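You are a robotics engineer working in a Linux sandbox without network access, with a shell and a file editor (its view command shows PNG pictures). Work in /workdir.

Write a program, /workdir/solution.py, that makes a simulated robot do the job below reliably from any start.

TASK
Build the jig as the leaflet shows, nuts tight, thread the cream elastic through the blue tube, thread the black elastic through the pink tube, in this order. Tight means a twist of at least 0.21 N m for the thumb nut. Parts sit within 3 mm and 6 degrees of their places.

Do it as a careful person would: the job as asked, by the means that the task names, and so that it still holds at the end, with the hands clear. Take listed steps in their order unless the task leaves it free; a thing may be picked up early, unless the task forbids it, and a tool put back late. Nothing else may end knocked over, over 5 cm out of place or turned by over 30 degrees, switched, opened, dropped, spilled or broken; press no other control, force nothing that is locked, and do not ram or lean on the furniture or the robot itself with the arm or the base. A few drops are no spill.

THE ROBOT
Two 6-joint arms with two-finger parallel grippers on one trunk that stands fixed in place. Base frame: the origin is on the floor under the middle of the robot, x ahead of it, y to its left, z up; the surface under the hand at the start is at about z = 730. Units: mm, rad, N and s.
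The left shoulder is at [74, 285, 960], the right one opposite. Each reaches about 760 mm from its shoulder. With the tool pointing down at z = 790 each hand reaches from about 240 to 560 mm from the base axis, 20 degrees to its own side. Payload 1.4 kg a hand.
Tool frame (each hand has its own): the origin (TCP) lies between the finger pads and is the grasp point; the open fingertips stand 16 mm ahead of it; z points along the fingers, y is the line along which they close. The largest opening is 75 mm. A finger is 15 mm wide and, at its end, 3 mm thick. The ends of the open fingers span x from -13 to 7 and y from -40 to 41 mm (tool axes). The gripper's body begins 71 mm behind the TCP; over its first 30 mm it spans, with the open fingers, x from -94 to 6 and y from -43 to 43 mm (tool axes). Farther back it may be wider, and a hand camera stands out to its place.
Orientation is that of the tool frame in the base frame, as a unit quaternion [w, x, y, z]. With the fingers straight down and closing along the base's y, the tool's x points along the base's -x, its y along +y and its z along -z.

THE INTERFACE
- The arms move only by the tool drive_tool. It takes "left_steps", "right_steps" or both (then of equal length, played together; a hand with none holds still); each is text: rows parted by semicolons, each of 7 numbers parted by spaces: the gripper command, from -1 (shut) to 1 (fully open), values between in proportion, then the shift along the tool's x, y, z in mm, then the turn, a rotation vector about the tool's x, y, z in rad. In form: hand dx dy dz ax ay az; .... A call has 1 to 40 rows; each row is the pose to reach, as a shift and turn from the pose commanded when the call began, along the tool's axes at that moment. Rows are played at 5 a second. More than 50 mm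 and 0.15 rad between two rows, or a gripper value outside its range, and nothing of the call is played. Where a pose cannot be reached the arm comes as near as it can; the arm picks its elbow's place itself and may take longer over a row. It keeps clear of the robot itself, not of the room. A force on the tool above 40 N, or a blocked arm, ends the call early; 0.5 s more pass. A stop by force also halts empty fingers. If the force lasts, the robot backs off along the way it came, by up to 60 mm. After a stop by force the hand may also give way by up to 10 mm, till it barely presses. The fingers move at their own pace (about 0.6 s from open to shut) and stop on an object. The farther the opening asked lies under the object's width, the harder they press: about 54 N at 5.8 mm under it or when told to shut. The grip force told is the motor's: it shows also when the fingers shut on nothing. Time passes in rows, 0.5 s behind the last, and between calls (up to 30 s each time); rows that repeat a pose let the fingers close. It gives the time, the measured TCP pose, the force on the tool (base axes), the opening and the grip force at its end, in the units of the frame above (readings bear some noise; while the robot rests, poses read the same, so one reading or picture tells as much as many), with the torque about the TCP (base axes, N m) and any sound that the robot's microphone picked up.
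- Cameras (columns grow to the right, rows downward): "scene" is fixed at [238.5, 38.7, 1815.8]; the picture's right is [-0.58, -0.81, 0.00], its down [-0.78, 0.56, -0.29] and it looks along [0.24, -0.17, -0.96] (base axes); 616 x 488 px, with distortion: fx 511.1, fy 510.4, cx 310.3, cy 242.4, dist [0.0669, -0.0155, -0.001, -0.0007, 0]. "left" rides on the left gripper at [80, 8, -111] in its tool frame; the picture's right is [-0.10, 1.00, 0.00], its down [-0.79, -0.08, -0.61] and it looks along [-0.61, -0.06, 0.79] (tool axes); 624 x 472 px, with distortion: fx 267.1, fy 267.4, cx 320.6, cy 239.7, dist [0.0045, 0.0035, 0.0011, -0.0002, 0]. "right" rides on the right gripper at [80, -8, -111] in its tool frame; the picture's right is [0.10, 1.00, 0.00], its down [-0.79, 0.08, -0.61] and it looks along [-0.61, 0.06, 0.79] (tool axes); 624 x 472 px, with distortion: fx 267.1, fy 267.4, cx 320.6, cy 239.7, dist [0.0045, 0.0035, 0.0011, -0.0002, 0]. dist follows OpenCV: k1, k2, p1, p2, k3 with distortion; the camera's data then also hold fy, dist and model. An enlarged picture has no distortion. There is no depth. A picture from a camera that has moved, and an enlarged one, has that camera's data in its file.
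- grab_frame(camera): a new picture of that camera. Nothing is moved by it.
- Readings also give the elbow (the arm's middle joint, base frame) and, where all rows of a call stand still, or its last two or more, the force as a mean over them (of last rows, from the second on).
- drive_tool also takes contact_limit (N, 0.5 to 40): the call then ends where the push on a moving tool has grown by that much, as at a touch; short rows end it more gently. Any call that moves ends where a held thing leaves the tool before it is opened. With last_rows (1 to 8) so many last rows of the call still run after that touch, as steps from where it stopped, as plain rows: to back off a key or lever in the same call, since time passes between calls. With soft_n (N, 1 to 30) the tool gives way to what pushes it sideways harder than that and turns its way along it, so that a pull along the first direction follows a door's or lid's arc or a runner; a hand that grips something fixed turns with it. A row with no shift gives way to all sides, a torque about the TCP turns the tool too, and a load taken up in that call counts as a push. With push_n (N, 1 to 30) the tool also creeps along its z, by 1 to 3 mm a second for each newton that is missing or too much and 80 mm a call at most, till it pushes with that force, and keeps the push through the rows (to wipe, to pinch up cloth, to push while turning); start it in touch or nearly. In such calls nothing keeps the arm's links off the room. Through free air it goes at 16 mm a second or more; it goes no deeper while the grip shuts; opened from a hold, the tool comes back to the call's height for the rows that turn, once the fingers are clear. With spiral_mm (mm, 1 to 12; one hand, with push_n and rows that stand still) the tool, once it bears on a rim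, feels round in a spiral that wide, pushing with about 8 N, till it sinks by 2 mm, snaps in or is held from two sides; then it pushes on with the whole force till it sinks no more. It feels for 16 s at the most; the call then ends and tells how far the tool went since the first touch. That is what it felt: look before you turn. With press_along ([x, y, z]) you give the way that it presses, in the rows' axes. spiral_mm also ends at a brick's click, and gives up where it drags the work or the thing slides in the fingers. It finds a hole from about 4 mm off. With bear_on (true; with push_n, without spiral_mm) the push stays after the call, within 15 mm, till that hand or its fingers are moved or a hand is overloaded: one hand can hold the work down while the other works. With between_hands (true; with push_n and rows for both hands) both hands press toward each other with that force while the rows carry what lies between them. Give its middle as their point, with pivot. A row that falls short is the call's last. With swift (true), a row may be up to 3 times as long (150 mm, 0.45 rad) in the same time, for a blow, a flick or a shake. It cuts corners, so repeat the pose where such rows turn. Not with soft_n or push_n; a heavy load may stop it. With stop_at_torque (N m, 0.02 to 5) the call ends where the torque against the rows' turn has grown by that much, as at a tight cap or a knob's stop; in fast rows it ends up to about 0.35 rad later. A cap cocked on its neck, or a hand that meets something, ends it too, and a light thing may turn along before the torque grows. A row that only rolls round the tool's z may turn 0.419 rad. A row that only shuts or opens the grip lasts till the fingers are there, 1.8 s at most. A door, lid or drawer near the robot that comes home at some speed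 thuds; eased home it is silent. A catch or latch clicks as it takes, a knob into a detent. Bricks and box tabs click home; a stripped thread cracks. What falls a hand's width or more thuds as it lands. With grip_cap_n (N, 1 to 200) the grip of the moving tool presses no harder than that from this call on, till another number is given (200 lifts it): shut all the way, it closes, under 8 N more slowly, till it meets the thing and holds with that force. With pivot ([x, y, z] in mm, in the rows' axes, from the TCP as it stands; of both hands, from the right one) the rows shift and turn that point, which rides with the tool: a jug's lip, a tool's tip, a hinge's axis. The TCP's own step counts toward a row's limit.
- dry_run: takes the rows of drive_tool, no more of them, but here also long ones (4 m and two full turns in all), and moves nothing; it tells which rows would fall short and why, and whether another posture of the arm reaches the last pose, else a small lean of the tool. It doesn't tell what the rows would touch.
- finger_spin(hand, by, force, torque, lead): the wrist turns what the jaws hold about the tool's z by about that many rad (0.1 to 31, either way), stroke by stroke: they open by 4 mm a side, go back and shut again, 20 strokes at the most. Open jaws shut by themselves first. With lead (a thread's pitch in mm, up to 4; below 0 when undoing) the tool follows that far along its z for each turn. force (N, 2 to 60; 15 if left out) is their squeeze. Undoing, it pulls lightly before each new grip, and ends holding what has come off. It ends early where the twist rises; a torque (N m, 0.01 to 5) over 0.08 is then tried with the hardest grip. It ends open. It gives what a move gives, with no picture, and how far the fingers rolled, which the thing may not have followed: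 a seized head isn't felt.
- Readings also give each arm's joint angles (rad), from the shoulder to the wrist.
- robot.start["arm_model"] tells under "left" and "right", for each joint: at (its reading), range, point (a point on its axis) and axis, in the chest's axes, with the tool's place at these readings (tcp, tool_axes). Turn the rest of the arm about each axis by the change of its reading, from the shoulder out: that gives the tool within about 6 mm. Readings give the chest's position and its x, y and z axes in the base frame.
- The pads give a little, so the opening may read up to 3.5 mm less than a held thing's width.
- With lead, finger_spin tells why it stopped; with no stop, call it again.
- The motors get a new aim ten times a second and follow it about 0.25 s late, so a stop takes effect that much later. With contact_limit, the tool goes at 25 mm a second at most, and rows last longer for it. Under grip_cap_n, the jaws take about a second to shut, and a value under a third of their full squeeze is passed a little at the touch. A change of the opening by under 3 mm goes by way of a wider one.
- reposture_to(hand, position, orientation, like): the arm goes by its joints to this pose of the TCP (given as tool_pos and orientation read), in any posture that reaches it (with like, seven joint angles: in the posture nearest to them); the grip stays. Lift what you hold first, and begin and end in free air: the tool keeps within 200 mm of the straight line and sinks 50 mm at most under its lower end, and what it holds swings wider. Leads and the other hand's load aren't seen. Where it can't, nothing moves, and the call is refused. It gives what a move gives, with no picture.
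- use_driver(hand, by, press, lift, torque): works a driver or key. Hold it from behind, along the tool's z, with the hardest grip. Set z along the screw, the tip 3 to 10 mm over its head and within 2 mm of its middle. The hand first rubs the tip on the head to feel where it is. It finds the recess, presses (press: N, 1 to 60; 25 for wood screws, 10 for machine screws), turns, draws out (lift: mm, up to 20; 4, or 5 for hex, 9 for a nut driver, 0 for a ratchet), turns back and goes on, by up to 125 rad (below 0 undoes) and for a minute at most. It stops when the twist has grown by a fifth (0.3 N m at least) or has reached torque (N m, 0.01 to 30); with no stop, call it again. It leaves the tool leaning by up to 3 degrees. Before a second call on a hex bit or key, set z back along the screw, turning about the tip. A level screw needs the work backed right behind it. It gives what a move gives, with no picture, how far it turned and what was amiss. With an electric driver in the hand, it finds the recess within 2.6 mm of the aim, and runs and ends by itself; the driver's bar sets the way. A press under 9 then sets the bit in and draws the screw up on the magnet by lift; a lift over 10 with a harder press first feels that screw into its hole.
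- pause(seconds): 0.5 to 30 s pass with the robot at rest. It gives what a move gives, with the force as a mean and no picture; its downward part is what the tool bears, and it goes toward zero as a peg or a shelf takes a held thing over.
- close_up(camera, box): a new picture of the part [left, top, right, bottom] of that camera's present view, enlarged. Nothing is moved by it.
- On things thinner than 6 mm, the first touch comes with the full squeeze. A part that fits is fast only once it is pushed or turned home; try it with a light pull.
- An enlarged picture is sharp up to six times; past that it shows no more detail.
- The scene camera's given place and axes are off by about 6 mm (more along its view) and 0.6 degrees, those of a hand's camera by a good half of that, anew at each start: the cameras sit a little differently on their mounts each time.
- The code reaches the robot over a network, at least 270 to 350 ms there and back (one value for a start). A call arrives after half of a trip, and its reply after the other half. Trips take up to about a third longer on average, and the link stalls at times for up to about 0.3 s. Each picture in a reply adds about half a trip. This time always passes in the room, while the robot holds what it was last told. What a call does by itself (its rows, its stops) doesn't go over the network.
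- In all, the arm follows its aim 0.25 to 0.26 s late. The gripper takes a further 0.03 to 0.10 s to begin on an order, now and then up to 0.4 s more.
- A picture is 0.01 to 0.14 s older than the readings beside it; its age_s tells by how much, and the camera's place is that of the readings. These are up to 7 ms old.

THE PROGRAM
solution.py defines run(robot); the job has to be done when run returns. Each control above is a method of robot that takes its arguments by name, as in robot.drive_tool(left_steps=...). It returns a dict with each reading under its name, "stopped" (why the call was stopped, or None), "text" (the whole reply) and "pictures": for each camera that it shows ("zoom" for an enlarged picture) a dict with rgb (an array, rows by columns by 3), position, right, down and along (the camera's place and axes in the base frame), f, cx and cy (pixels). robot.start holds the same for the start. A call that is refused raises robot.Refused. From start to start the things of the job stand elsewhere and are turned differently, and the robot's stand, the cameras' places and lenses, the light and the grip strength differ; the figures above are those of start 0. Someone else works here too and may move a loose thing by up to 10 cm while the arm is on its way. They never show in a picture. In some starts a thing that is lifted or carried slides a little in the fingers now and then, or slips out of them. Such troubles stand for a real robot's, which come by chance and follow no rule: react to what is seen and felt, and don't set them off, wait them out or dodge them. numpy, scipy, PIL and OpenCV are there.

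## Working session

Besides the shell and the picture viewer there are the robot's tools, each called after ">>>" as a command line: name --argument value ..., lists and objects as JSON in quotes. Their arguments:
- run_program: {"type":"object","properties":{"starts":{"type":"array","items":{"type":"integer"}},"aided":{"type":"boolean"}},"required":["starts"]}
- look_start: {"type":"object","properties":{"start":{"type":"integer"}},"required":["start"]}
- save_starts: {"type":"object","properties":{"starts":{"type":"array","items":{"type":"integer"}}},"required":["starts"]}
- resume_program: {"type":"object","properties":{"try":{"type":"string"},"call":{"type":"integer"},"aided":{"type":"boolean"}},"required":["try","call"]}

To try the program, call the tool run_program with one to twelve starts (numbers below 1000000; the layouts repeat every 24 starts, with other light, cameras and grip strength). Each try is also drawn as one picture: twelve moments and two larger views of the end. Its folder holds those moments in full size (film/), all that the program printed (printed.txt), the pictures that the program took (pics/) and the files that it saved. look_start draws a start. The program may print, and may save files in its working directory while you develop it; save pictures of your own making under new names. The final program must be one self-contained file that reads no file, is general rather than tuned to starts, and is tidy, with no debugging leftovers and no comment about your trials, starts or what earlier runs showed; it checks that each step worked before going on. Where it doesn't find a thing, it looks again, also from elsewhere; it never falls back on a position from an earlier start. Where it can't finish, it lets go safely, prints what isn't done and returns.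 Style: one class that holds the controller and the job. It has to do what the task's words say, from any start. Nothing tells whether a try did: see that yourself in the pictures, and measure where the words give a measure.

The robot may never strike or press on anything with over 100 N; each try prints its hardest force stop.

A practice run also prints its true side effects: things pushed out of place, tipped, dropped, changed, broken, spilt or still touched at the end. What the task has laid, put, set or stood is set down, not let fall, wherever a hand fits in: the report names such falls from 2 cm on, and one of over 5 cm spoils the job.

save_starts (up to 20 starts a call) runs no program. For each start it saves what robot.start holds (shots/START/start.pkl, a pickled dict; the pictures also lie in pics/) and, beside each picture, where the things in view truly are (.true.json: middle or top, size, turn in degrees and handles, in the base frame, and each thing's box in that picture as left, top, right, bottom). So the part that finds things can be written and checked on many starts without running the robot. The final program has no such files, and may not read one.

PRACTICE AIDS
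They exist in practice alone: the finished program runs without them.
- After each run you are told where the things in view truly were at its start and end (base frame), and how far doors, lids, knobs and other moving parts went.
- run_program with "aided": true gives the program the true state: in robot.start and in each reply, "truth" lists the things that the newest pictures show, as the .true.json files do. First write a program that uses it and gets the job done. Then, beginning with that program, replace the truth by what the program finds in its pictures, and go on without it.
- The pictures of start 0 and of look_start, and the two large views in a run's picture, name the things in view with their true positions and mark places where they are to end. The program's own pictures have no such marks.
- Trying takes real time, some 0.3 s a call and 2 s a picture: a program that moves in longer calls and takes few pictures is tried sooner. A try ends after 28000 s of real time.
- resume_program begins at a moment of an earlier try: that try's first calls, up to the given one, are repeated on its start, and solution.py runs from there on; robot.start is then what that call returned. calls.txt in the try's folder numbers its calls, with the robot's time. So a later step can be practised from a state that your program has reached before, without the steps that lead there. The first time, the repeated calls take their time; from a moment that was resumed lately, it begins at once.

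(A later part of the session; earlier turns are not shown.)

View /workdir/tmp/m.png

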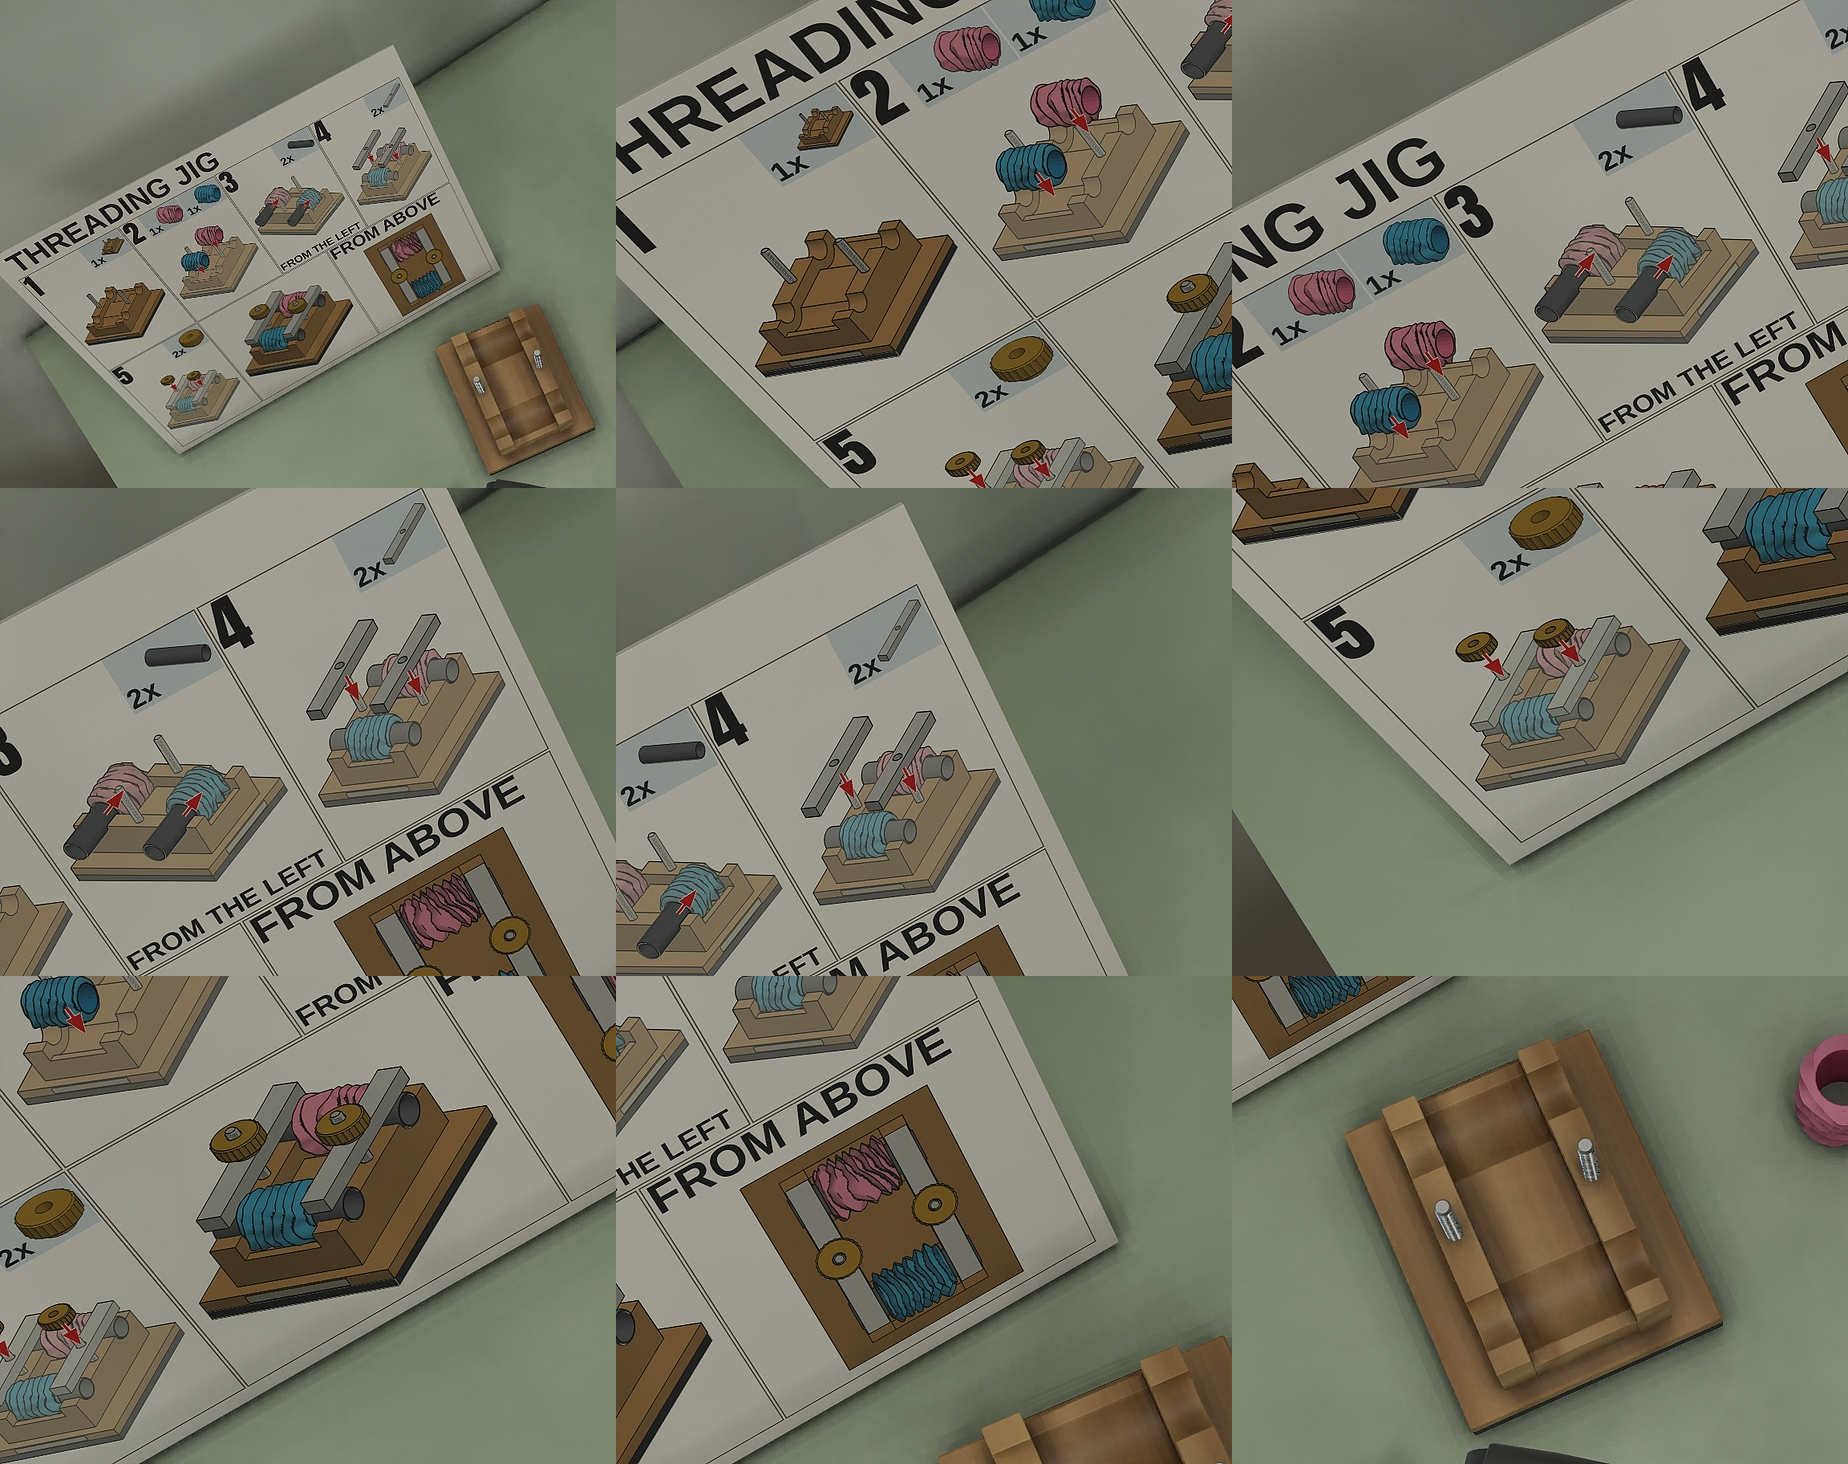

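View /workdir/runs/002_start10/film.png

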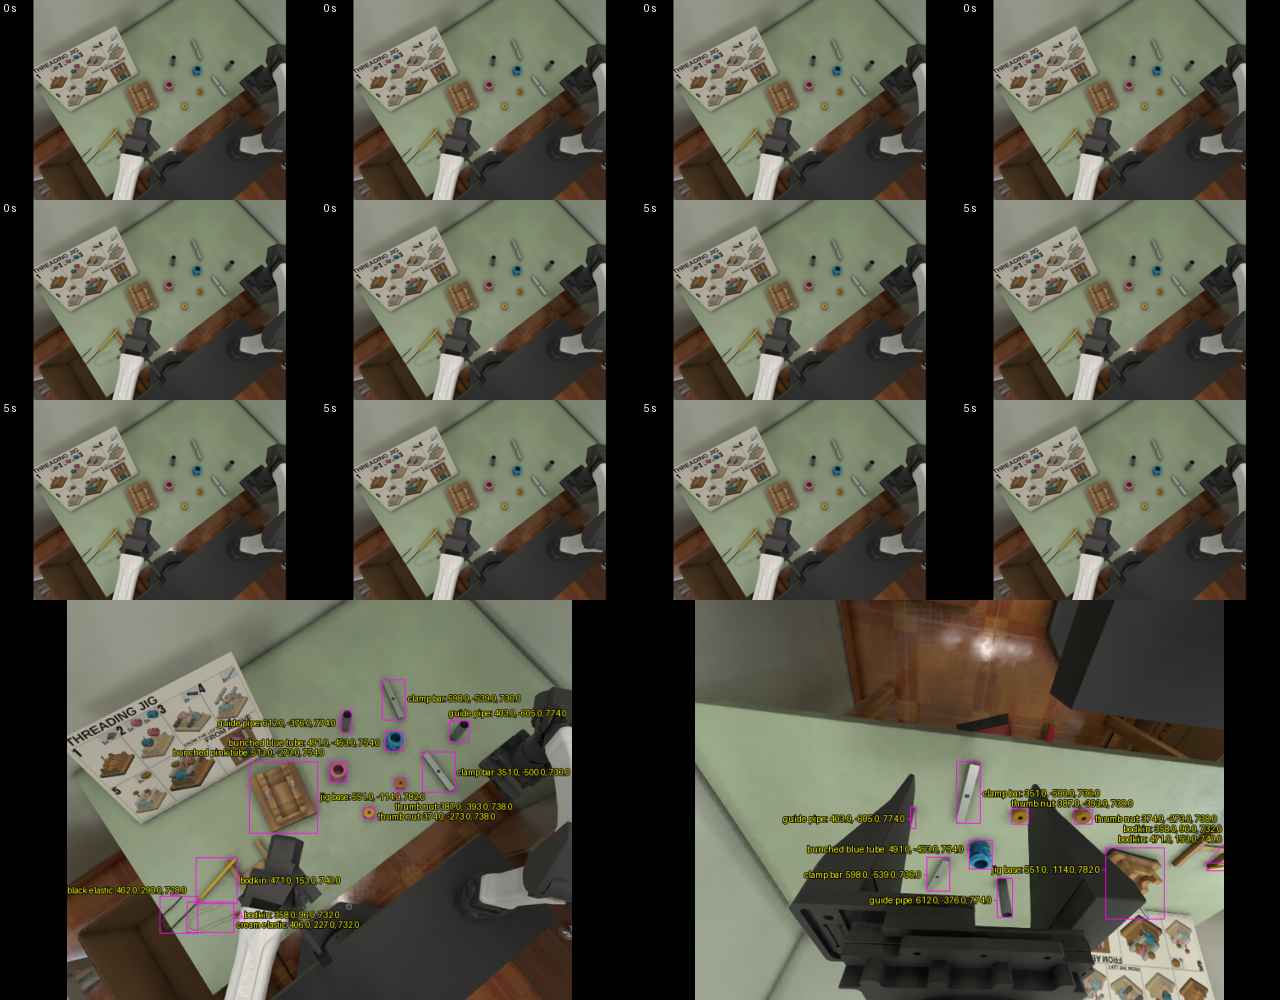

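```bash
cd /workdir; python3 -c "
import json,pickle
import numpy as np
for i in range(12):
    T={}
    for c in ['scene','left','right']:
        d=json.load(open(f'shots/{i}/pics/000_{c}.true.json'))
        for t in d['things']:
            if 'centre' in t and 'yaw' in t: T[(t['name'],tuple(t['centre']))]=t
    s=pickle.load(open(f'shots/{i}/start.pkl','rb'))
    print('==',i,'L',s['left_tool_pos'],'R',s['right_tool_pos'],'chest',s['chest position'],'cam',s['pictures']['scene']['position'],s['pictures']['scene']['f'],s['pictures']['left']['f'],s['pictures']['left']['rgb'].shape)
    print('   ','; '.join(f\"{k[0].replace('bunched ','').replace('guide ','').replace('clamp ','').replace('thumb ','')} {int(k[1][0])},{int(k[1][1])},{int(k[1][2])} y{int(t['yaw'])}\"+(f\" t{t['tilt']}\" if t['tilt'] else '') for k,t in sorted(T.items())))
print(set(k for t in T.values() for k in t))
"
```

```text
== 0 L [270.8, 33.7, 983.2] R [198.7, -520.1, 961.0] chest [0.1, -0.1, 960.1] cam [ 238.5   38.7 1815.8] 511.1 267.1 (472, 624, 3)
    bodkin 303,64,732 y-108; bodkin 461,136,732 y-80; blue tube 587,-451,754 y-43; pink tube 327,-129,754 y-94; bar 311,-485,736 y121; bar 340,-414,736 y-99; pipe 247,-346,774 y-130; pipe 534,-318,774 y-155; jig base 534,-174,782 y-151; nut 408,-327,738 y112; nut 442,-593,738 y-88
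== 1 L [268.4, 45.4, 963.4] R [204.5, -519.6, 959.1] chest [0.1, -0.1, 960.0] cam [ 165.7 -674.2 1612.2] 478.1 267.1 (472, 624, 3)
    bodkin 410,115,732 y-85; bodkin 559,56,732 y-98; blue tube 399,-437,754 y166; pink tube 432,-343,754 y-30; bar 594,-488,736 y-68; bar 705,-375,736 y-150; pipe 417,-574,774 y-44; pipe 517,-313,774 y157; jig base 516,-152,782 y83; nut 608,-302,738 y50; nut 682,-133,738 y172
== 2 L [272.6, 16.3, 963.6] R [308.8, -297.9, 960.8] chest [0.0, 0.1, 960.0] cam [  37.6 -739.7 1500.1] 486.5 267.1 (472, 624, 3)
    bodkin 372,106,732 y-104; bodkin 474,75,743 y-85 t8; blue tube 548,-446,754 y-93; pink tube 555,-328,754 y9; bar 386,-441,736 y-171; bar 442,-289,736 y127; pipe 348,-274,774 y97; pipe 470,-403,774 y106; jig base 571,-138,782 y11; nut 323,-65,738 y99; nut 371,-594,738 y152
== 3 L [273.0, 0.9, 963.7] R [200.9, -518.6, 982.9] chest [-0.1, 0.0, 960.0] cam [ 261.8   10.2 1795.7] 564.2 267.1 (472, 624, 3)
    bodkin 395,86,732 y-95; bodkin 590,106,732 y-57; blue tube 362,-124,754 y-165; pink tube 374,-339,754 y128; bar 379,-566,736 y-37; bar 538,-296,736 y-80; pipe 342,-444,774 y17; pipe 664,-516,774 y-163; jig base 548,-140,782 y-90; nut 350,-261,738 y105; nut 683,-263,738 y-35
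== 4 L [272.3, 2.5, 964.7] R [255.6, -297.7, 960.3] chest [0.1, -0.0, 960.0] cam [  43.5   74.3 2168.3] 636.4 267.1 (472, 624, 3)
    bodkin 334,157,740 y-87 t6; bodkin 491,99,732 y-92; blue tube 299,-341,754 y-57; pink tube 352,-594,754 y-79; bar 277,-170,736 y169; bar 565,-412,736 y90; pipe 272,-268,774 y-5; pipe 446,-338,774 y-127; jig base 542,-175,782 y-105; nut 377,-87,738 y161; nut 710,-283,738 y94
== 5 L [269.3, -22.3, 963.1] R [266.9, -346.8, 1011.4] chest [0.0, 0.1, 960.1] cam [-295.5  688.9 2077. ] 651.6 267.1 (472, 624, 3)
    bodkin 367,47,732 y-87; bodkin 501,30,732 y-88; blue tube 574,-617,754 y-112; pink tube 692,-494,754 y137; bar 272,-274,736 y-1; bar 398,-519,736 y-58; pipe 469,-359,774 y56; pipe 694,-333,774 y129; jig base 427,-220,782 y-75; nut 309,-404,738 y-157; nut 365,-403,738 y163
== 6 L [264.9, 67.2, 997.1] R [226.1, -504.6, 959.1] chest [0.3, 0.1, 960.0] cam [-204.  -749.2 1322.8] 611.2 267.1 (472, 624, 3)
    bodkin 529,30,744 y-88; bodkin 566,134,735 y-93 t21; blue tube 448,-480,754 y27; pink tube 662,-80,754 y-106; bar 507,-582,736 y-43; bar 651,-371,736 y164; pipe 384,-570,774 y-111; pipe 393,-257,774 y-134; jig base 513,-216,782 y-84; nut 427,-332,738 y-29; nut 650,-265,738 y-32
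== 7 L [270.7, -9.7, 964.3] R [180.7, -526.0, 985.6] chest [0.0, -0.2, 960.1] cam [  82.   743.7 2269.3] 651.6 267.1 (472, 624, 3)
    bodkin 347,51,732 y-101; bodkin 532,67,732 y-108; blue tube 330,-195,754 y-97; pink tube 626,-422,754 y118; bar 353,-554,736 y73; bar 642,-302,736 y159; pipe 292,-472,774 y-46; pipe 579,-303,774 y-127; jig base 510,-168,782 y-173; nut 451,-420,738 y-67; nut 697,-421,738 y165
== 8 L [270.1, 33.0, 989.9] R [212.5, -512.6, 959.8] chest [-0.1, 0.1, 960.0] cam [ 373.1  421.2 1557.4] 508.6 267.1 (472, 624, 3)
    bodkin 410,90,732 y-110; blue tube 437,-118,754 y146; pink tube 441,-300,754 y-121; bar 413,-497,736 y120; bar 582,-588,736 y117; pipe 367,-331,774 y112; pipe 628,-408,774 y103; jig base 614,-125,782 y-104; kettle -114,-720,974 y180; kettle base -82,-720,871 y180; nut 506,-404,738 y148; nut 529,-474,738 y167
== 9 L [269.9, 45.0, 962.5] R [263.3, -581.0, 962.5] chest [0.1, 0.0, 959.9] cam [ 193.3  586.7 1373.2] 487.2 267.1 (472, 624, 3)
    bodkin 434,119,743 y-80 t8; bodkin 565,88,732 y-68; blue tube 586,-386,754 y31; pink tube 365,-208,754 y-152; bar 389,-423,736 y-167; bar 619,-501,736 y108; pipe 436,-277,774 y-64; pipe 621,-288,774 y103; jig base 541,-177,782 y92; nut 390,-144,738 y98; nut 534,-304,738 y-19
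== 10 L [271.9, 22.1, 963.8] R [197.2, -523.9, 961.1] chest [0.0, -0.1, 959.9] cam [ 258.9  -30.2 1823.1] 500.5 267.1 (472, 624, 3)
    bodkin 358,96,732 y-100; bodkin 471,153,740 y-78 t6; blue tube 491,-453,754 y104; pink tube 513,-273,754 y-165; bar 351,-500,736 y85; bar 598,-539,736 y74; pipe 403,-605,774 y127; pipe 612,-376,774 y-75; jig base 551,-114,782 y78; nut 374,-273,738 y-43; nut 387,-393,738 y-93
== 11 L [271.8, -4.1, 964.4] R [354.6, -345.7, 961.5] chest [-0.1, 0.1, 959.9] cam [ 221.6  150.3 1775. ] 555.5 267.1 (472, 624, 3)
    bodkin 436,80,744 y-87; bodkin 553,127,732 y-97; blue tube 527,-422,754 y18; pink tube 381,-331,754 y-156; bar 378,-515,736 y29; bar 652,-423,736 y-89; pipe 609,-337,774 y39; pipe 687,-293,774 y-178; jig base 512,-167,782 y-169; nut 487,-522,738 y126; nut 547,-306,738 y-62
{'foot_top_z', 'centre', 'name', 'yaw', 'size', 'tilt', 'box'}
```

```bash
cd /workdir
cat > solution.py <<'E'
import numpy as np, time, os
from scipy.spatial.transform import Rotation as Ro
def run(robot):
    print(os.getcwd(), os.listdir('.'), [a for a in dir(robot) if not a.startswith('_')])
    print(robot.start.keys())
    t=time.time()
    r=robot.drive_tool(right_steps="1 -40 40 0 0 0 0; 1 -70 70 0 0 0 0")
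    print(time.time()-t, r.keys(), r['pictures'].keys()); print(r['text'])
    t=time.time()
    r=robot.drive_tool(right_steps="1 0 0 0 0 0 0; 1 0 0 0 0 0 0")
    print(time.time()-t, r.keys(), r['pictures'].keys()); print(r['text'])
    t=time.time()
    r=robot.grab_frame(camera='right')
    print(time.time()-t, r.keys(), r['pictures'].keys()); print(r['text'])
    t=time.time()
    r=robot.close_up(camera='right',box=[200,100,400,260])
    print(time.time()-t, r.keys(), r['pictures'].keys()); print(r['text'])
    t=time.time()
    r=robot.dry_run(right_steps="1 -500 0 0 0 0 0")
    print(time.time()-t, r.keys()); print(r['text'])
    t=time.time()
    r=robot.pause(seconds=0.5)
    print(time.time()-t, r.keys()); print(r['text'])
    t=time.time()
    r=robot.reposture_to(hand='right',position=[430,-180,900],orientation=[0,0,1,0])
    print(time.time()-t, r.keys()); print(r['text'])
    r=robot.grab_frame(camera='right')
    print(r.get('truth'))
    t=time.time(); a=np.random.rand(1000,1000); a@a; print('cpu',time.time()-t, os.cpu_count())
E
```

```text
(no output)
```

>>> run_program --starts '[10]' --aided true

```text
start 10: the program crashed; ended at 0 s after 1 calls; force stops 0; side effects: none; picture: runs/003_start10/film.png
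truly, at the start (base frame, mm): jig base middle [551.0, -114.0, 782.0], turned 78.0 degrees; bunched blue tube middle [491.0, -453.0, 754.0], turned 104.0 degrees; guide pipe middle [403.0, -605.0, 774.0], turned 127.0 degrees; clamp bar middle [351.0, -500.0, 736.0], turned 85.0 degrees; bunched pink tube middle [513.0, -273.0, 754.0], turned -165.0 degrees; guide pipe middle [612.0, -376.0, 774.0], turned -75.0 degrees; clamp bar middle [598.0, -539.0, 736.0], turned 74.0 degrees; thumb nut middle [387.0, -393.0, 738.0], turned -93.0 degrees; thumb nut middle [374.0, -273.0, 738.0], turned -43.0 degrees; cream elastic middle [406.0, 227.0, 732.0]; blue tube top [491.0, -453.0, 754.0], turned 104.0 degrees; black elastic middle [462.0, 290.0, 728.0]; pink tube top [513.0, -273.0, 754.0], turned -165.0 degrees; bodkin middle [358.0, 96.0, 732.0], turned -100.0 degrees; bodkin middle [471.0, 153.0, 740.0], turned -78.0 degrees
truly, at the end (base frame, mm): jig base middle [551.0, -114.0, 782.0], turned 78.0 degrees; bunched blue tube middle [491.0, -453.0, 754.0], turned 104.0 degrees; guide pipe middle [403.0, -605.0, 774.0], turned 127.0 degrees; clamp bar middle [351.0, -500.0, 736.0], turned 85.0 degrees; bunched pink tube middle [513.0, -273.0, 754.0], turned -165.0 degrees; guide pipe middle [612.0, -376.0, 774.0], turned -75.0 degrees; clamp bar middle [598.0, -539.0, 736.0], turned 74.0 degrees; thumb nut middle [387.0, -393.0, 738.0], turned -93.0 degrees; thumb nut middle [374.0, -273.0, 738.0], turned -43.0 degrees; cream elastic middle [406.0, 227.0, 732.0]; blue tube top [491.0, -453.0, 754.0], turned 104.0 degrees; black elastic middle [462.0, 290.0, 728.0]; pink tube top [513.0, -273.0, 754.0], turned -165.0 degrees; bodkin middle [358.0, 96.0,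 732.0], turned -100.0 degrees; bodkin middle [471.0, 153.0, 740.0], turned -78.0 degrees
/workdir/runs/003_start10 ['.link', 'solution.py', 'printed.txt', 'pics'] ['Refused', 'start']
dict_keys(['stopped', 'text', 'clock', 'left_tool_pos', 'left_orientation', 'left_contact_force', 'left_moment', 'left_width', 'left_grasp_force', 'left_joint angles', 'left_elbow', 'right_tool_pos', 'right_orientation', 'right_contact_force', 'right_moment', 'right_width', 'right_grasp_force', 'right_joint angles', 'right_elbow', 'chest position', 'chest axes', 'truth', 'pictures', 'arm_model'])
Traceback (most recent call last):
  File "solution.py", line 7, in run
    r=robot.drive_tool(right_steps="1 -40 40 0 0 0 0; 1 -70 70 0 0 0 0")
Refused: row 1 steps farther than a row can; nothing moved
```

```bash
cd /workdir; d=$(ls -d runs/* | tail -1); echo $d; cut -c1-700 $d/printed.txt; cat $d/calls.txt; ls $d/pics
```

```text
runs/003_start10
/workdir/runs/003_start10 ['.link', 'solution.py', 'printed.txt', 'pics'] ['Refused', 'start']
dict_keys(['stopped', 'text', 'clock', 'left_tool_pos', 'left_orientation', 'left_contact_force', 'left_moment', 'left_width', 'left_grasp_force', 'left_joint angles', 'left_elbow', 'right_tool_pos', 'right_orientation', 'right_contact_force', 'right_moment', 'right_width', 'right_grasp_force', 'right_joint angles', 'right_elbow', 'chest position', 'chest axes', 'truth', 'pictures', 'arm_model'])
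Traceback (most recent call last):
  File "solution.py", line 7, in run
    r=robot.drive_tool(right_steps="1 -40 40 0 0 0 0; 1 -70 70 0 0 0 0")
Refused: row 1 steps farther than a row can; nothing moved
000_left.json
000_left.png
000_right.json
000_right.png
000_scene.json
000_scene.pngcat: runs/003_start10/calls.txt: No such file or directory
```

```bash
cd /workdir; sed -i 's/1 -40 40 0 0 0 0; 1 -70 70 0 0 0 0/1 -30 30 0 0 0 0; 1 -60 60 0 0 0 0/' solution.py; sed -i 's/^def run(robot):/def run(robot):\n    import sys; sys.stdout=open("log.txt","w",buffering=1)/' solution.py
```

```text
(no output)
```

>>> run_program --starts '[10]' --aided true

```text
start 10: the program ran to its end; ended at 8 s after 8 calls; force stops 0; side effects: none; picture: runs/004_start10/film.png
truly, at the start (base frame, mm): jig base middle [551.0, -114.0, 782.0], turned 78.0 degrees; bunched blue tube middle [491.0, -453.0, 754.0], turned 104.0 degrees; guide pipe middle [403.0, -605.0, 774.0], turned 127.0 degrees; clamp bar middle [351.0, -500.0, 736.0], turned 85.0 degrees; bunched pink tube middle [513.0, -273.0, 754.0], turned -165.0 degrees; guide pipe middle [612.0, -376.0, 774.0], turned -75.0 degrees; clamp bar middle [598.0, -539.0, 736.0], turned 74.0 degrees; thumb nut middle [387.0, -393.0, 738.0], turned -93.0 degrees; thumb nut middle [374.0, -273.0, 738.0], turned -43.0 degrees; cream elastic middle [406.0, 227.0, 732.0]; blue tube top [491.0, -453.0, 754.0], turned 104.0 degrees; black elastic middle [462.0, 290.0, 728.0]; pink tube top [513.0, -273.0, 754.0], turned -165.0 degrees; bodkin middle [358.0, 96.0, 732.0], turned -100.0 degrees; bodkin middle [471.0, 153.0, 740.0], turned -78.0 degrees
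truly, at the end (base frame, mm): jig base middle [551.0, -114.0, 782.0], turned 78.0 degrees; bunched blue tube middle [491.0, -453.0, 754.0], turned 104.0 degrees; guide pipe middle [403.0, -605.0, 774.0], turned 127.0 degrees; clamp bar middle [351.0, -500.0, 736.0], turned 85.0 degrees; bunched pink tube middle [513.0, -273.0, 754.0], turned -165.0 degrees; guide pipe middle [612.0, -376.0, 774.0], turned -75.0 degrees; clamp bar middle [598.0, -539.0, 736.0], turned 74.0 degrees; thumb nut middle [387.0, -393.0, 738.0], turned -93.0 degrees; thumb nut middle [374.0, -273.0, 738.0], turned -43.0 degrees; cream elastic middle [406.0, 227.0, 732.0]; blue tube top [491.0, -453.0, 754.0], turned 104.0 degrees; black elastic middle [462.0, 290.0, 728.0]; pink tube top [513.0, -273.0, 754.0], turned -165.0 degrees; bodkin middle [358.0, 96.0, 732.0], turned -100.0 degrees; bodkin middle [471.0, 153.0, 740.0], turned -78.0 degrees; leaflet middle [795.0, 15.0, 863.0], turned -95.0 degrees
```

```bash
cd /workdir; d=$(ls -d runs/* | tail -1); echo $d; cut -c1-500 $d/log.txt | grep -v '^left_\|^chest'; cat $d/calls.txt; ls $d/pics
```

```text
runs/004_start10
/workdir/runs/004_start10 ['log.txt', '.link', 'solution.py', 'printed.txt', 'pics'] ['Refused', 'start']
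dict_keys(['stopped', 'text', 'clock', 'left_tool_pos', 'left_orientation', 'left_contact_force', 'left_moment', 'left_width', 'left_grasp_force', 'left_joint angles', 'left_elbow', 'right_tool_pos', 'right_orientation', 'right_contact_force', 'right_moment', 'right_width', 'right_grasp_force', 'right_joint angles', 'right_elbow', 'chest position', 'chest axes', 'truth', 'pictures', 'arm_model'])
1.2343528270721436 dict_keys(['stopped', 'text', 'clock', 'left_tool_pos', 'left_orientation', 'left_contact_force', 'left_moment', 'left_width', 'left_grasp_force', 'left_joint angles', 'left_elbow', 'right_tool_pos', 'right_orientation', 'right_contact_force', 'right_moment', 'right_width', 'right_grasp_force', 'right_joint angles', 'right_elbow', "right joints allow a turn about the tool's z of", 'chest position', 'chest axes', 'truth', 'pictures']) dict_keys([])
clock: 1.2
right_tool_pos: [252.9, -463.2, 959.4]
right_orientation: [0.001, -0.013, 1.0, -0.003]
right_contact_force: [-2.3, 1.0, -0.2]
right_moment: [-0.01, 0.02, 0.03]
right_width: 75.0
right_grasp_force: 0.1
right_joint angles: [-0.599, 0.056, 0.0, 1.85, 1.23, 1.574, -0.625]
right_elbow: [90.2, -321.0, 1223.1]
right joints allow a turn about the tool's z of: [2.793, -1.396]
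1.5266087055206299 dict_keys(['stopped', 'text', 'clock', 'left_tool_pos', 'left_orientation', 'left_contact_force', 'left_mean force', 'left_moment', 'left_width', 'left_grasp_force', 'left_joint angles', 'left_elbow', 'right_tool_pos', 'right_orientation', 'right_contact_force', 'right_mean force', 'right_moment', 'right_width', 'right_grasp_force', 'right_joint angles', 'right_elbow', "right joints allow a turn about the tool's z of", 'chest position', 'chest axes', 'truth', 'pictures']) dict
clock: 2.5
right_tool_pos: [253.6, -461.3, 959.4]
right_orientation: [0.001, 0.001, 1.0, -0.003]
right_contact_force: [-2.0, 0.6, -1.9]
right_mean force: [-1.76, 0.86, -1.15]
right_moment: [0.04, -0.02, 0.01]
right_width: 75.0
right_grasp_force: 0.1
right_joint angles: [-0.595, 0.056, 0.0, 1.85, 1.23, 1.574, -0.593]
right_elbow: [87.7, -322.2, 1222.4]
right joints allow a turn about the tool's z of: [2.793, -1.396]
2.2571425437927246 dict_keys(['stopped', 'text', 'taken', 'truth', 'pictures']) dict_keys(['right'])
taken
1.8977141380310059 dict_keys(['stopped', 'text', '2.95 times; it has an f, cx and cy of its own', 'truth', 'pictures']) dict_keys(['zoom'])
2.95 times; it has an f, cx and cy of its own
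0.90309739112854 dict_keys(['stopped', 'text', 'right hand would fall short', 'truth', 'pictures'])
right hand would fall short: row 1 (row 1: joint 4 at its end (1 is at the shoulder); short by 319.0 mm and 0.0 rad; no clear posture reaches the last pose from here)
1.2069768905639648 dict_keys(['stopped', 'text', 'clock', 'left_tool_pos', 'left_orientation', 'left_contact_force', 'left_mean force', 'left_moment', 'left_width', 'left_grasp_force', 'left_joint angles', 'left_elbow', 'right_tool_pos', 'right_orientation', 'right_contact_force', 'right_mean force', 'right_moment', 'right_width', 'right_grasp_force', 'right_joint angles', 'right_elbow', 'chest position', 'chest axes', 'truth', 'pictures'])
clock: 5.5
right_tool_pos: [253.8, -461.5, 959.6]
right_orientation: [0.002, 0.001, 1.0, -0.003]
right_contact_force: [-1.8, 0.6, 0.1]
right_mean force: [-1.41, 0.84, -0.98]
right_moment: [-0.02, -0.06, 0.03]
right_width: 75.0
right_grasp_force: 0.1
right_joint angles: [-0.595, 0.056, 0.0, 1.848, 1.23, 1.574, -0.593]
right_elbow: [87.7, -322.2, 1222.4]
2.4382781982421875 dict_keys(['stopped', 'text', 'clock', 'left_tool_pos', 'left_orientation', 'left_contact_force', 'left_moment', 'left_width', 'left_grasp_force', 'left_joint angles', 'left_elbow', 'right_tool_pos', 'right_orientation', 'right_contact_force', 'right_moment', 'right_width', 'right_grasp_force', 'right_joint angles', 'right_elbow', 'chest position', 'chest axes', 'truth', 'pictures'])
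clock: 7.2
right_tool_pos: [427.3, -176.5, 901.0]
right_orientation: [0.005, -0.027, 1.0, 0.004]
right_contact_force: [-2.4, -1.1, -1.0]
right_moment: [-0.02, -0.04, 0.05]
right_width: 75.0
right_grasp_force: 0.1
right_joint angles: [0.295, 0.637, 0.0, 1.297, 1.196, 1.566, 0.241]
right_elbow: [232.4, -247.8, 1172.8]
[{'name': 'jig base', 'centre': [551.0, -114.0, 782.0], 'size': [130.0, 160.0, 104.0], 'yaw': 78.0, 'tilt': 0, 'foot_top_z': [730.0, 834.0]}, {'name': 'bunched blue tube', 'centre': [491.0, -453.0, 754.0], 'size': [45.0, 45.0, 48.0], 'yaw': 104.0, 'tilt': 0, 'foot_top_z': [730.0, 778.0]}, {'name': 'guide pipe', 'centre': [403.0, -605.0, 774.0], 'size': [25.0, 25.0, 88.0], 'yaw': 127.0, 'tilt': 0, 'foot_top_z': [730.0, 818.0]}, {'name': 'clamp bar', 'centre': [351.0, -500.0, 736.0], 'size': [16.0
cpu 0.1302034854888916 2
1 1.2 s drive_tool
2 2.5 s drive_tool
3 3.0 s grab_frame
4 3.5 s close_up
5 4.1 s dry_run
6 5.5 s pause
7 7.2 s reposture_to
8 7.5 s grab_frame
000_left.json
000_left.png
000_right.json
000_right.png
000_scene.json
000_scene.png
003_right.json
003_right.png
004_zoom.json
004_zoom.png
009_right.json
009_right.png
```

```bash
cd /workdir; cat > tmp/k.py <<'E'
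import pickle, numpy as np
from scipy.spatial.transform import Rotation as Ro
np.set_printoptions(precision=3,suppress=True,linewidth=150)
for i in [0,3,6]:
  s=pickle.load(open(f'shots/{i}/start.pkl','rb'))
  for h in ['left','right']:
    m=s['arm_model'][h]
    P=np.array(m['point']);A=np.array(m['axis']);q=np.array(m['at']);tcp=np.array(m['tcp']);T=np.array(m['tool_axes']).T
    ref=np.array([0,0,0,np.pi/2,0,np.pi/2,0])
    for j in range(6,-1,-1):
        if j==2: continue
        R=Ro.from_rotvec(A[j]/np.linalg.norm(A[j])*(ref[j]-q[j])).as_matrix()
        for k in range(j+1,7):
            P[k]=P[j]+R@(P[k]-P[j]);A[k]=R@A[k]
        tcp=P[j]+R@(tcp-P[j]);T=R@T
    print(i,h); print(np.hstack([P,A])[[0,1,3,4,5,6]] if i==0 else P[[3,4,5,6]].ravel()); print(tcp,T.T.ravel())
E
python3 tmp/k.py
```

```text
0 left
[[ 60.    300.    -40.9     0.      0.     -1.   ]
 [ 79.948 299.957   0.      0.      1.      0.   ]
 [ 80.003 300.018 264.042   0.      1.      0.   ]
 [324.97  299.957 323.977   0.      1.      0.   ]
 [398.981 300.006 363.522   0.     -0.      1.   ]
 [434.272 300.018 324.016  -1.      0.      0.   ]]
[565.226 300.038 279.963] [-0.  0. -1.  0.  1.  0.  1. -0. -0.]
0 right
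[[  60.    -300.     -40.9      0.       0.       1.   ]
 [  80.012 -299.97    -0.       0.       1.       0.   ]
 [  80.038 -299.962  264.03     0.       1.      -0.   ]
 [ 325.    -299.996  323.978    0.       1.       0.   ]
 [ 399.048 -300.067  363.512   -0.       0.      -1.   ]
 [ 434.306 -300.047  323.983    1.      -0.       0.   ]]
[ 565.322 -300.014  280.009] [ 0.  0. -1.  0.  1. -0.  1. -0.  0.]
3 left
[ 80.043 299.975 263.992 325.078 299.981 324.022 399.152 300.014 363.506 434.386 300.016 323.907]
[565.399 299.944 279.919] [-0. -0. -1. -0.  1. -0.  1.  0.  0.]
3 right
[  79.976 -299.99   263.974  325.007 -299.949  323.972  398.987 -299.972  363.466  434.311 -300.01   323.975]
[ 565.307 -300.033  279.925] [-0.  0. -1.  0.  1. -0.  1. -0. -0.]
6 left
[ 80.072 299.982 264.004 324.999 300.036 324.015 398.954 299.973 363.525 434.299 300.051 324.007]
[565.245 300.001 280.041] [ 0. -0. -1. -0.  1. -0.  1.  0.  0.]
6 right
[  79.993 -299.957  264.047  324.961 -299.911  324.034  398.975 -299.954  363.54   434.262 -299.951  324.06 ]
[ 565.313 -299.953  280.098] [ 0.  0. -1. -0.  1.  0.  1.  0.  0.]
```

View /workdir/runs/004_start10/pics/009_right.png

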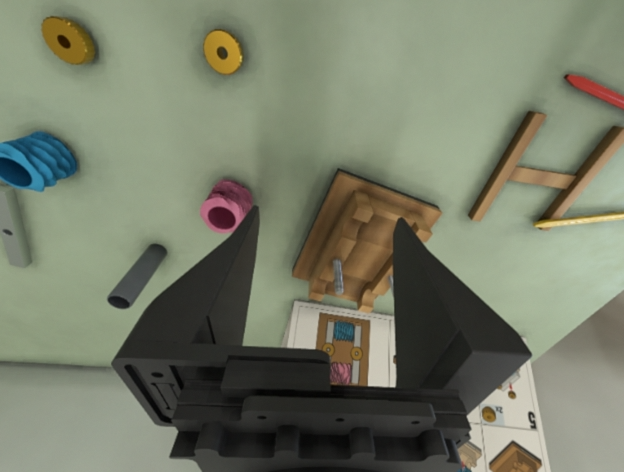

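```bash
cd /workdir; mkdir -p dev; cat > dev/kin.py <<'E'
import numpy as np
import cv2
from scipy.spatial.transform import Rotation

TABLE = 730.0
UP = np.array([0.0, 0.0, 1.0])
SIDE = {"right": 1.0, "left": -1.0}
JOINT_LO = np.array([-2.583, -1.535, 0.035, -1.535, 0.035, -2.059])
JOINT_HI = np.array([3.019, 2.059, 3.054, 1.535, 3.106, 2.059])
TOOL_AT_ZERO = np.array([[0.0, 0.0, 1.0], [0.0, 1.0, 0.0], [-1.0, 0.0, 0.0]])
UPPER, FORE, FORE_BEND = 264.0, np.hypot(245.0, 60.0), np.arctan2(60.0, 245.0)
WRIST_TO_TCP = np.array([44.0, 0.0, 166.3])


def unit(v):
    v = np.asarray(v, float)
    return v / np.linalg.norm(v)


def rot(v):
    return cv2.Rodrigues(np.asarray(v, float))[0]


def rotvec(R):
    return Rotation.from_matrix(R).as_rotvec()


def rx(a):
    c, s = np.cos(a), np.sin(a)
    return np.array([[1, 0, 0], [0, c, -s], [0, s, c]])


def ry(a):
    c, s = np.cos(a), np.sin(a)
    return np.array([[c, 0, s], [0, 1, 0], [-s, 0, c]])


def rz(a):
    c, s = np.cos(a), np.sin(a)
    return np.array([[c, -s, 0], [s, c, 0], [0, 0, 1]])


def pose(R=None, p=(0, 0, 0)):
    T = np.eye(4)
    if R is not None:
        T[:3, :3] = R
    T[:3, 3] = p
    return T


def inv(T):
    return pose(T[:3, :3].T, -T[:3, :3].T @ T[:3, 3])


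def apply(T, pts):
    return np.asarray(pts, float) @ T[:3, :3].T + T[:3, 3]


def wrap(a, period=2 * np.pi):
    return (a + period / 2) % period - period / 2


def heading(a):
    return np.array([np.cos(a), np.sin(a), 0.0])


def hand_frame(camera_side, tilt=0.0):
    """Fingers down, the camera toward the azimuth camera_side; tilt swings the tips that way."""
    return rz(camera_side) @ ry(-tilt) @ np.diag([1.0, -1.0, -1.0])


def shoulder(hand):
    return np.array([60.0, -300.0 * SIDE[hand], 960.0])


def forward(hand, q):
    s = SIDE[hand]
    fore, pitch = q[1] + q[2] - np.pi / 2 - FORE_BEND, q[1] + q[2] + q[3] - np.pi / 2
    out = 20 + UPPER * np.sin(q[1]) + FORE * np.cos(fore) + 74 * np.cos(pitch)
    high = UPPER * np.cos(q[1]) - FORE * np.sin(fore) - 74 * np.sin(pitch)
    yaw = rz(s * q[0])
    R = yaw @ ry(pitch) @ rz(-s * (q[4] - np.pi / 2)) @ rx(s * q[5]) @ TOOL_AT_ZERO
    return pose(R, shoulder(hand) + yaw @ [out, 0, high] + R @ WRIST_TO_TCP)


def inverse(hand, T):
    """Joint angles with the elbow up, or None beyond the arm's length; ranges aren't checked."""
    s = SIDE[hand]
    w = T[:3, 3] - T[:3, :3] @ WRIST_TO_TCP - shoulder(hand)
    yaw = np.arctan2(w[1], w[0])
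    M = rz(-yaw) @ T[:3, :3] @ TOOL_AT_ZERO.T
    pitch, swing = np.arctan2(-M[2, 0], M[0, 0]), np.arcsin(np.clip(M[1, 0], -1, 1))
    roll = np.arctan2(-M[1, 2], M[1, 1])
    out, high = np.hypot(w[0], w[1]) - 20 - 74 * np.cos(pitch), w[2] + 74 * np.sin(pitch)
    d = np.hypot(out, high)
    if not 60 < d < UPPER + FORE:
        return None
    q2 = np.arctan2(out, high) - np.arccos((UPPER ** 2 + d * d - FORE ** 2) / (2 * UPPER * d))
    q3 = np.arccos((d * d - UPPER ** 2 - FORE ** 2) / (2 * UPPER * FORE)) + FORE_BEND
    return np.array([s * yaw, q2, q3, pitch + np.pi / 2 - q2 - q3, np.pi / 2 - s * swing, s * roll])


def slack(hand, T):
    """How far (rad) the nearest joint stays from its end; below zero the pose is out of reach."""
    q = inverse(hand, T)
    if q is None:
        return -1.0
    return min((q - JOINT_LO).min(), (JOINT_HI - q).min(), q[2] - FORE_BEND - 0.2)
E
cat > dev/basic.py <<'E'

import pickle, sys, time
np.set_printoptions(precision=3, suppress=True, linewidth=170)


class Basic:
    def __init__(self, robot):
        sys.stdout = open("log.txt", "w", buffering=1)
        self.robot = robot
        self.r = robot.start
        self.cmd = {h: self.read(h) for h in SIDE}
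        self.grip = {h: 1.0 for h in SIDE}
        self.shots = []

    def read(self, hand):
        w, x, y, z = self.r[hand + "_orientation"]
        return pose(Rotation.from_quat([x, y, z, w]).as_matrix(), self.r[hand + "_tool_pos"])

    def joints(self, hand):
        return np.delete(self.r[hand + "_joint angles"], 2)

    def play(self, hand, poses, grip=None, **kw):
        if grip is not None:
            self.grip[hand] = grip
        for i in range(0, len(poses), 40):
            back = inv(self.cmd[hand])
            rows = []
            for T in poses[i:i + 40]:
                D = back @ T
                rows.append(" ".join("%.4f" % v for v in [self.grip[hand], *D[:3, 3], *rotvec(D[:3, :3])]))
            self.r = self.robot.drive_tool(**{hand + "_steps": ";".join(rows)}, **kw)
            self.cmd[hand] = poses[i:i + 40][-1]
            if self.r["stopped"]:
                print("STOPPED", self.r["stopped"])
                self.cmd[hand] = self.read(hand)
                break

    def line(self, hand, T, step=40, hold=1, **kw):
        A = self.cmd[hand]
        v = rotvec(A[:3, :3].T @ T[:3, :3])
        n = int(max(np.linalg.norm(T[:3, 3] - A[:3, 3]) / step, np.linalg.norm(v) / 0.14)) + 1
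        self.play(hand, [pose(A[:3, :3] @ rot(v * t), A[:3, 3] + t * (T[:3, 3] - A[:3, 3])) for t in np.arange(1, n + 1) / n] + [T] * hold, **kw)

    def swing(self, hand, T, hold=1, **kw):
        a, b = inverse(hand, self.cmd[hand]), inverse(hand, T)
        for n in range(1, 200):
            P = [forward(hand, a + (b - a) * t) for t in np.arange(n + 1) / n]
            D = [inv(x) @ y for x, y in zip(P, P[1:])]
            if all(np.linalg.norm(d[:3, 3]) < 48 and np.linalg.norm(rotvec(d[:3, :3])) < 0.145 for d in D):
                break
        self.play(hand, P[1:] + [T] * hold, **kw)

    def snap(self, cam, box=None, tag=""):
        r = self.robot.grab_frame(camera=cam) if box is None else self.robot.close_up(camera=cam, box=[int(b) for b in box])
        p = r["pictures"][cam if box is None else "zoom"]
        self.shots.append(dict(pic=p, cam=cam, tag=tag, box=box, read={k: v for k, v in self.r.items() if k not in ("pictures", "text")},
                               cmd=dict(self.cmd), truth=r.get("truth")))
        return p

    def save(self):
        pickle.dump(self.shots, open("shots.pkl", "wb"))

    def truth(self, name, r=None):
        return [t for t in (r or self.robot.start)["truth"] if t["name"] == name]


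def project(p, X):
    d = np.asarray(X, float) - p["position"]
    z = d @ p["along"]
    return np.stack([p["cx"] + p["f"] * (d @ p["right"]) / z, p["cy"] + p["f"] * (d @ p["down"]) / z], -1)


def look_pose(hand, target, side, tilt, dist, lean=0.0):
    R = hand_frame(side, tilt) @ rx(lean)
    cam = np.array([80, -8 * SIDE[hand], -111.0])
    return pose(R, target - R @ (cam + dist * unit([-0.225, 0.02 * SIDE[hand], 1.087])))
E
cat > dev/e1.py <<'E'

def run(robot):
    b = Basic(robot)
    h = "right"
    print(forward(h, b.joints(h)) - b.read(h), inverse(h, b.read(h)), b.joints(h))
    base = np.array(b.truth("jig base")[0]["centre"]) * [1, 1, 0] + [0, 0, 760]
    rad = np.arctan2(base[1] + 300, base[0] - 60)
    for side, tilt, lean, dist in [(180, -15, 0, 300), (180, -35, 0, 280), (180, -55, 0, 300), (140, -15, -.4, 280), (100, -10, -.4, 280), (90, 30, -.3, 280), (90, 50, -.3, 280), (90, -30, -.4, 280),
                             (180, -20, 0, 330), (220, -15, .4, 280), (260, -10, .4, 280), (270, 30, .3, 280), (270, 50, .3, 280), (270, -30, .4, 280), (180, -30, .5, 290), (180, -30, -.5, 290)]:
        best = None
        for ln in (lean, -lean):
            T = look_pose(h, base, rad + np.radians(side), np.radians(tilt), dist, ln)
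            if best is None or slack(h, T) > slack(h, best): best = T
        T = best
        print(side, tilt, slack(h, T), T[:3, 3])
        if slack(h, T) < 0.02 or T[2, 3] < 860: continue
        b.swing(h, T, hold=2)
        print("   q err", b.joints(h) - inverse(h, T), "fk", (forward(h, b.joints(h)) - b.read(h))[:3, 3], b.r["right_contact_force"], b.r["clock"])
        p = b.snap(h)
        c = project(p, base)
        b.snap(h, [c[0] - 140, max(0, c[1] - 106), c[0] + 140, max(0, c[1] - 106) + 212])
    b.save()
E
cat dev/kin.py dev/basic.py dev/e1.py > solution.py
```

```text
(no output)
```

>>> run_program --starts '[10]' --aided true

```text
start 10: the program ran to its end; ended at 52 s after 42 calls; force stops 0; side effects: none; picture: runs/005_start10/film.png
truly, at the start (base frame, mm): jig base middle [551.0, -114.0, 782.0], turned 78.0 degrees; bunched blue tube middle [491.0, -453.0, 754.0], turned 104.0 degrees; guide pipe middle [403.0, -605.0, 774.0], turned 127.0 degrees; clamp bar middle [351.0, -500.0, 736.0], turned 85.0 degrees; bunched pink tube middle [513.0, -273.0, 754.0], turned -165.0 degrees; guide pipe middle [612.0, -376.0, 774.0], turned -75.0 degrees; clamp bar middle [598.0, -539.0, 736.0], turned 74.0 degrees; thumb nut middle [387.0, -393.0, 738.0], turned -93.0 degrees; thumb nut middle [374.0, -273.0, 738.0], turned -43.0 degrees; cream elastic middle [406.0, 227.0, 732.0]; blue tube top [491.0, -453.0, 754.0], turned 104.0 degrees; black elastic middle [462.0, 290.0, 728.0]; pink tube top [513.0, -273.0, 754.0], turned -165.0 degrees; bodkin middle [358.0, 96.0, 732.0], turned -100.0 degrees; bodkin middle [471.0, 153.0, 740.0], turned -78.0 degrees
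truly, at the end (base frame, mm): jig base middle [551.0, -114.0, 782.0], turned 78.0 degrees; bunched blue tube middle [491.0, -453.0, 754.0], turned 104.0 degrees; bunched pink tube middle [513.0, -273.0, 754.0], turned -165.0 degrees; guide pipe middle [612.0, -376.0, 774.0], turned -75.0 degrees; clamp bar middle [598.0, -539.0, 736.0], turned 74.0 degrees; thumb nut middle [387.0, -393.0, 738.0], turned -93.0 degrees; thumb nut middle [374.0, -273.0, 738.0], turned -43.0 degrees; cream elastic middle [406.0, 227.0, 732.0]; blue tube top [491.0, -453.0, 754.0], turned 104.0 degrees; black elastic middle [462.0, 290.0, 728.0]; pink tube top [513.0, -273.0, 754.0], turned -165.0 degrees; bodkin middle [358.0, 96.0, 732.0], turned -100.0 degrees; bodkin middle [471.0, 153.0, 740.0], turned -78.0 degrees; leaflet middle [795.0, 15.0, 863.0], turned -95.0 degrees
```

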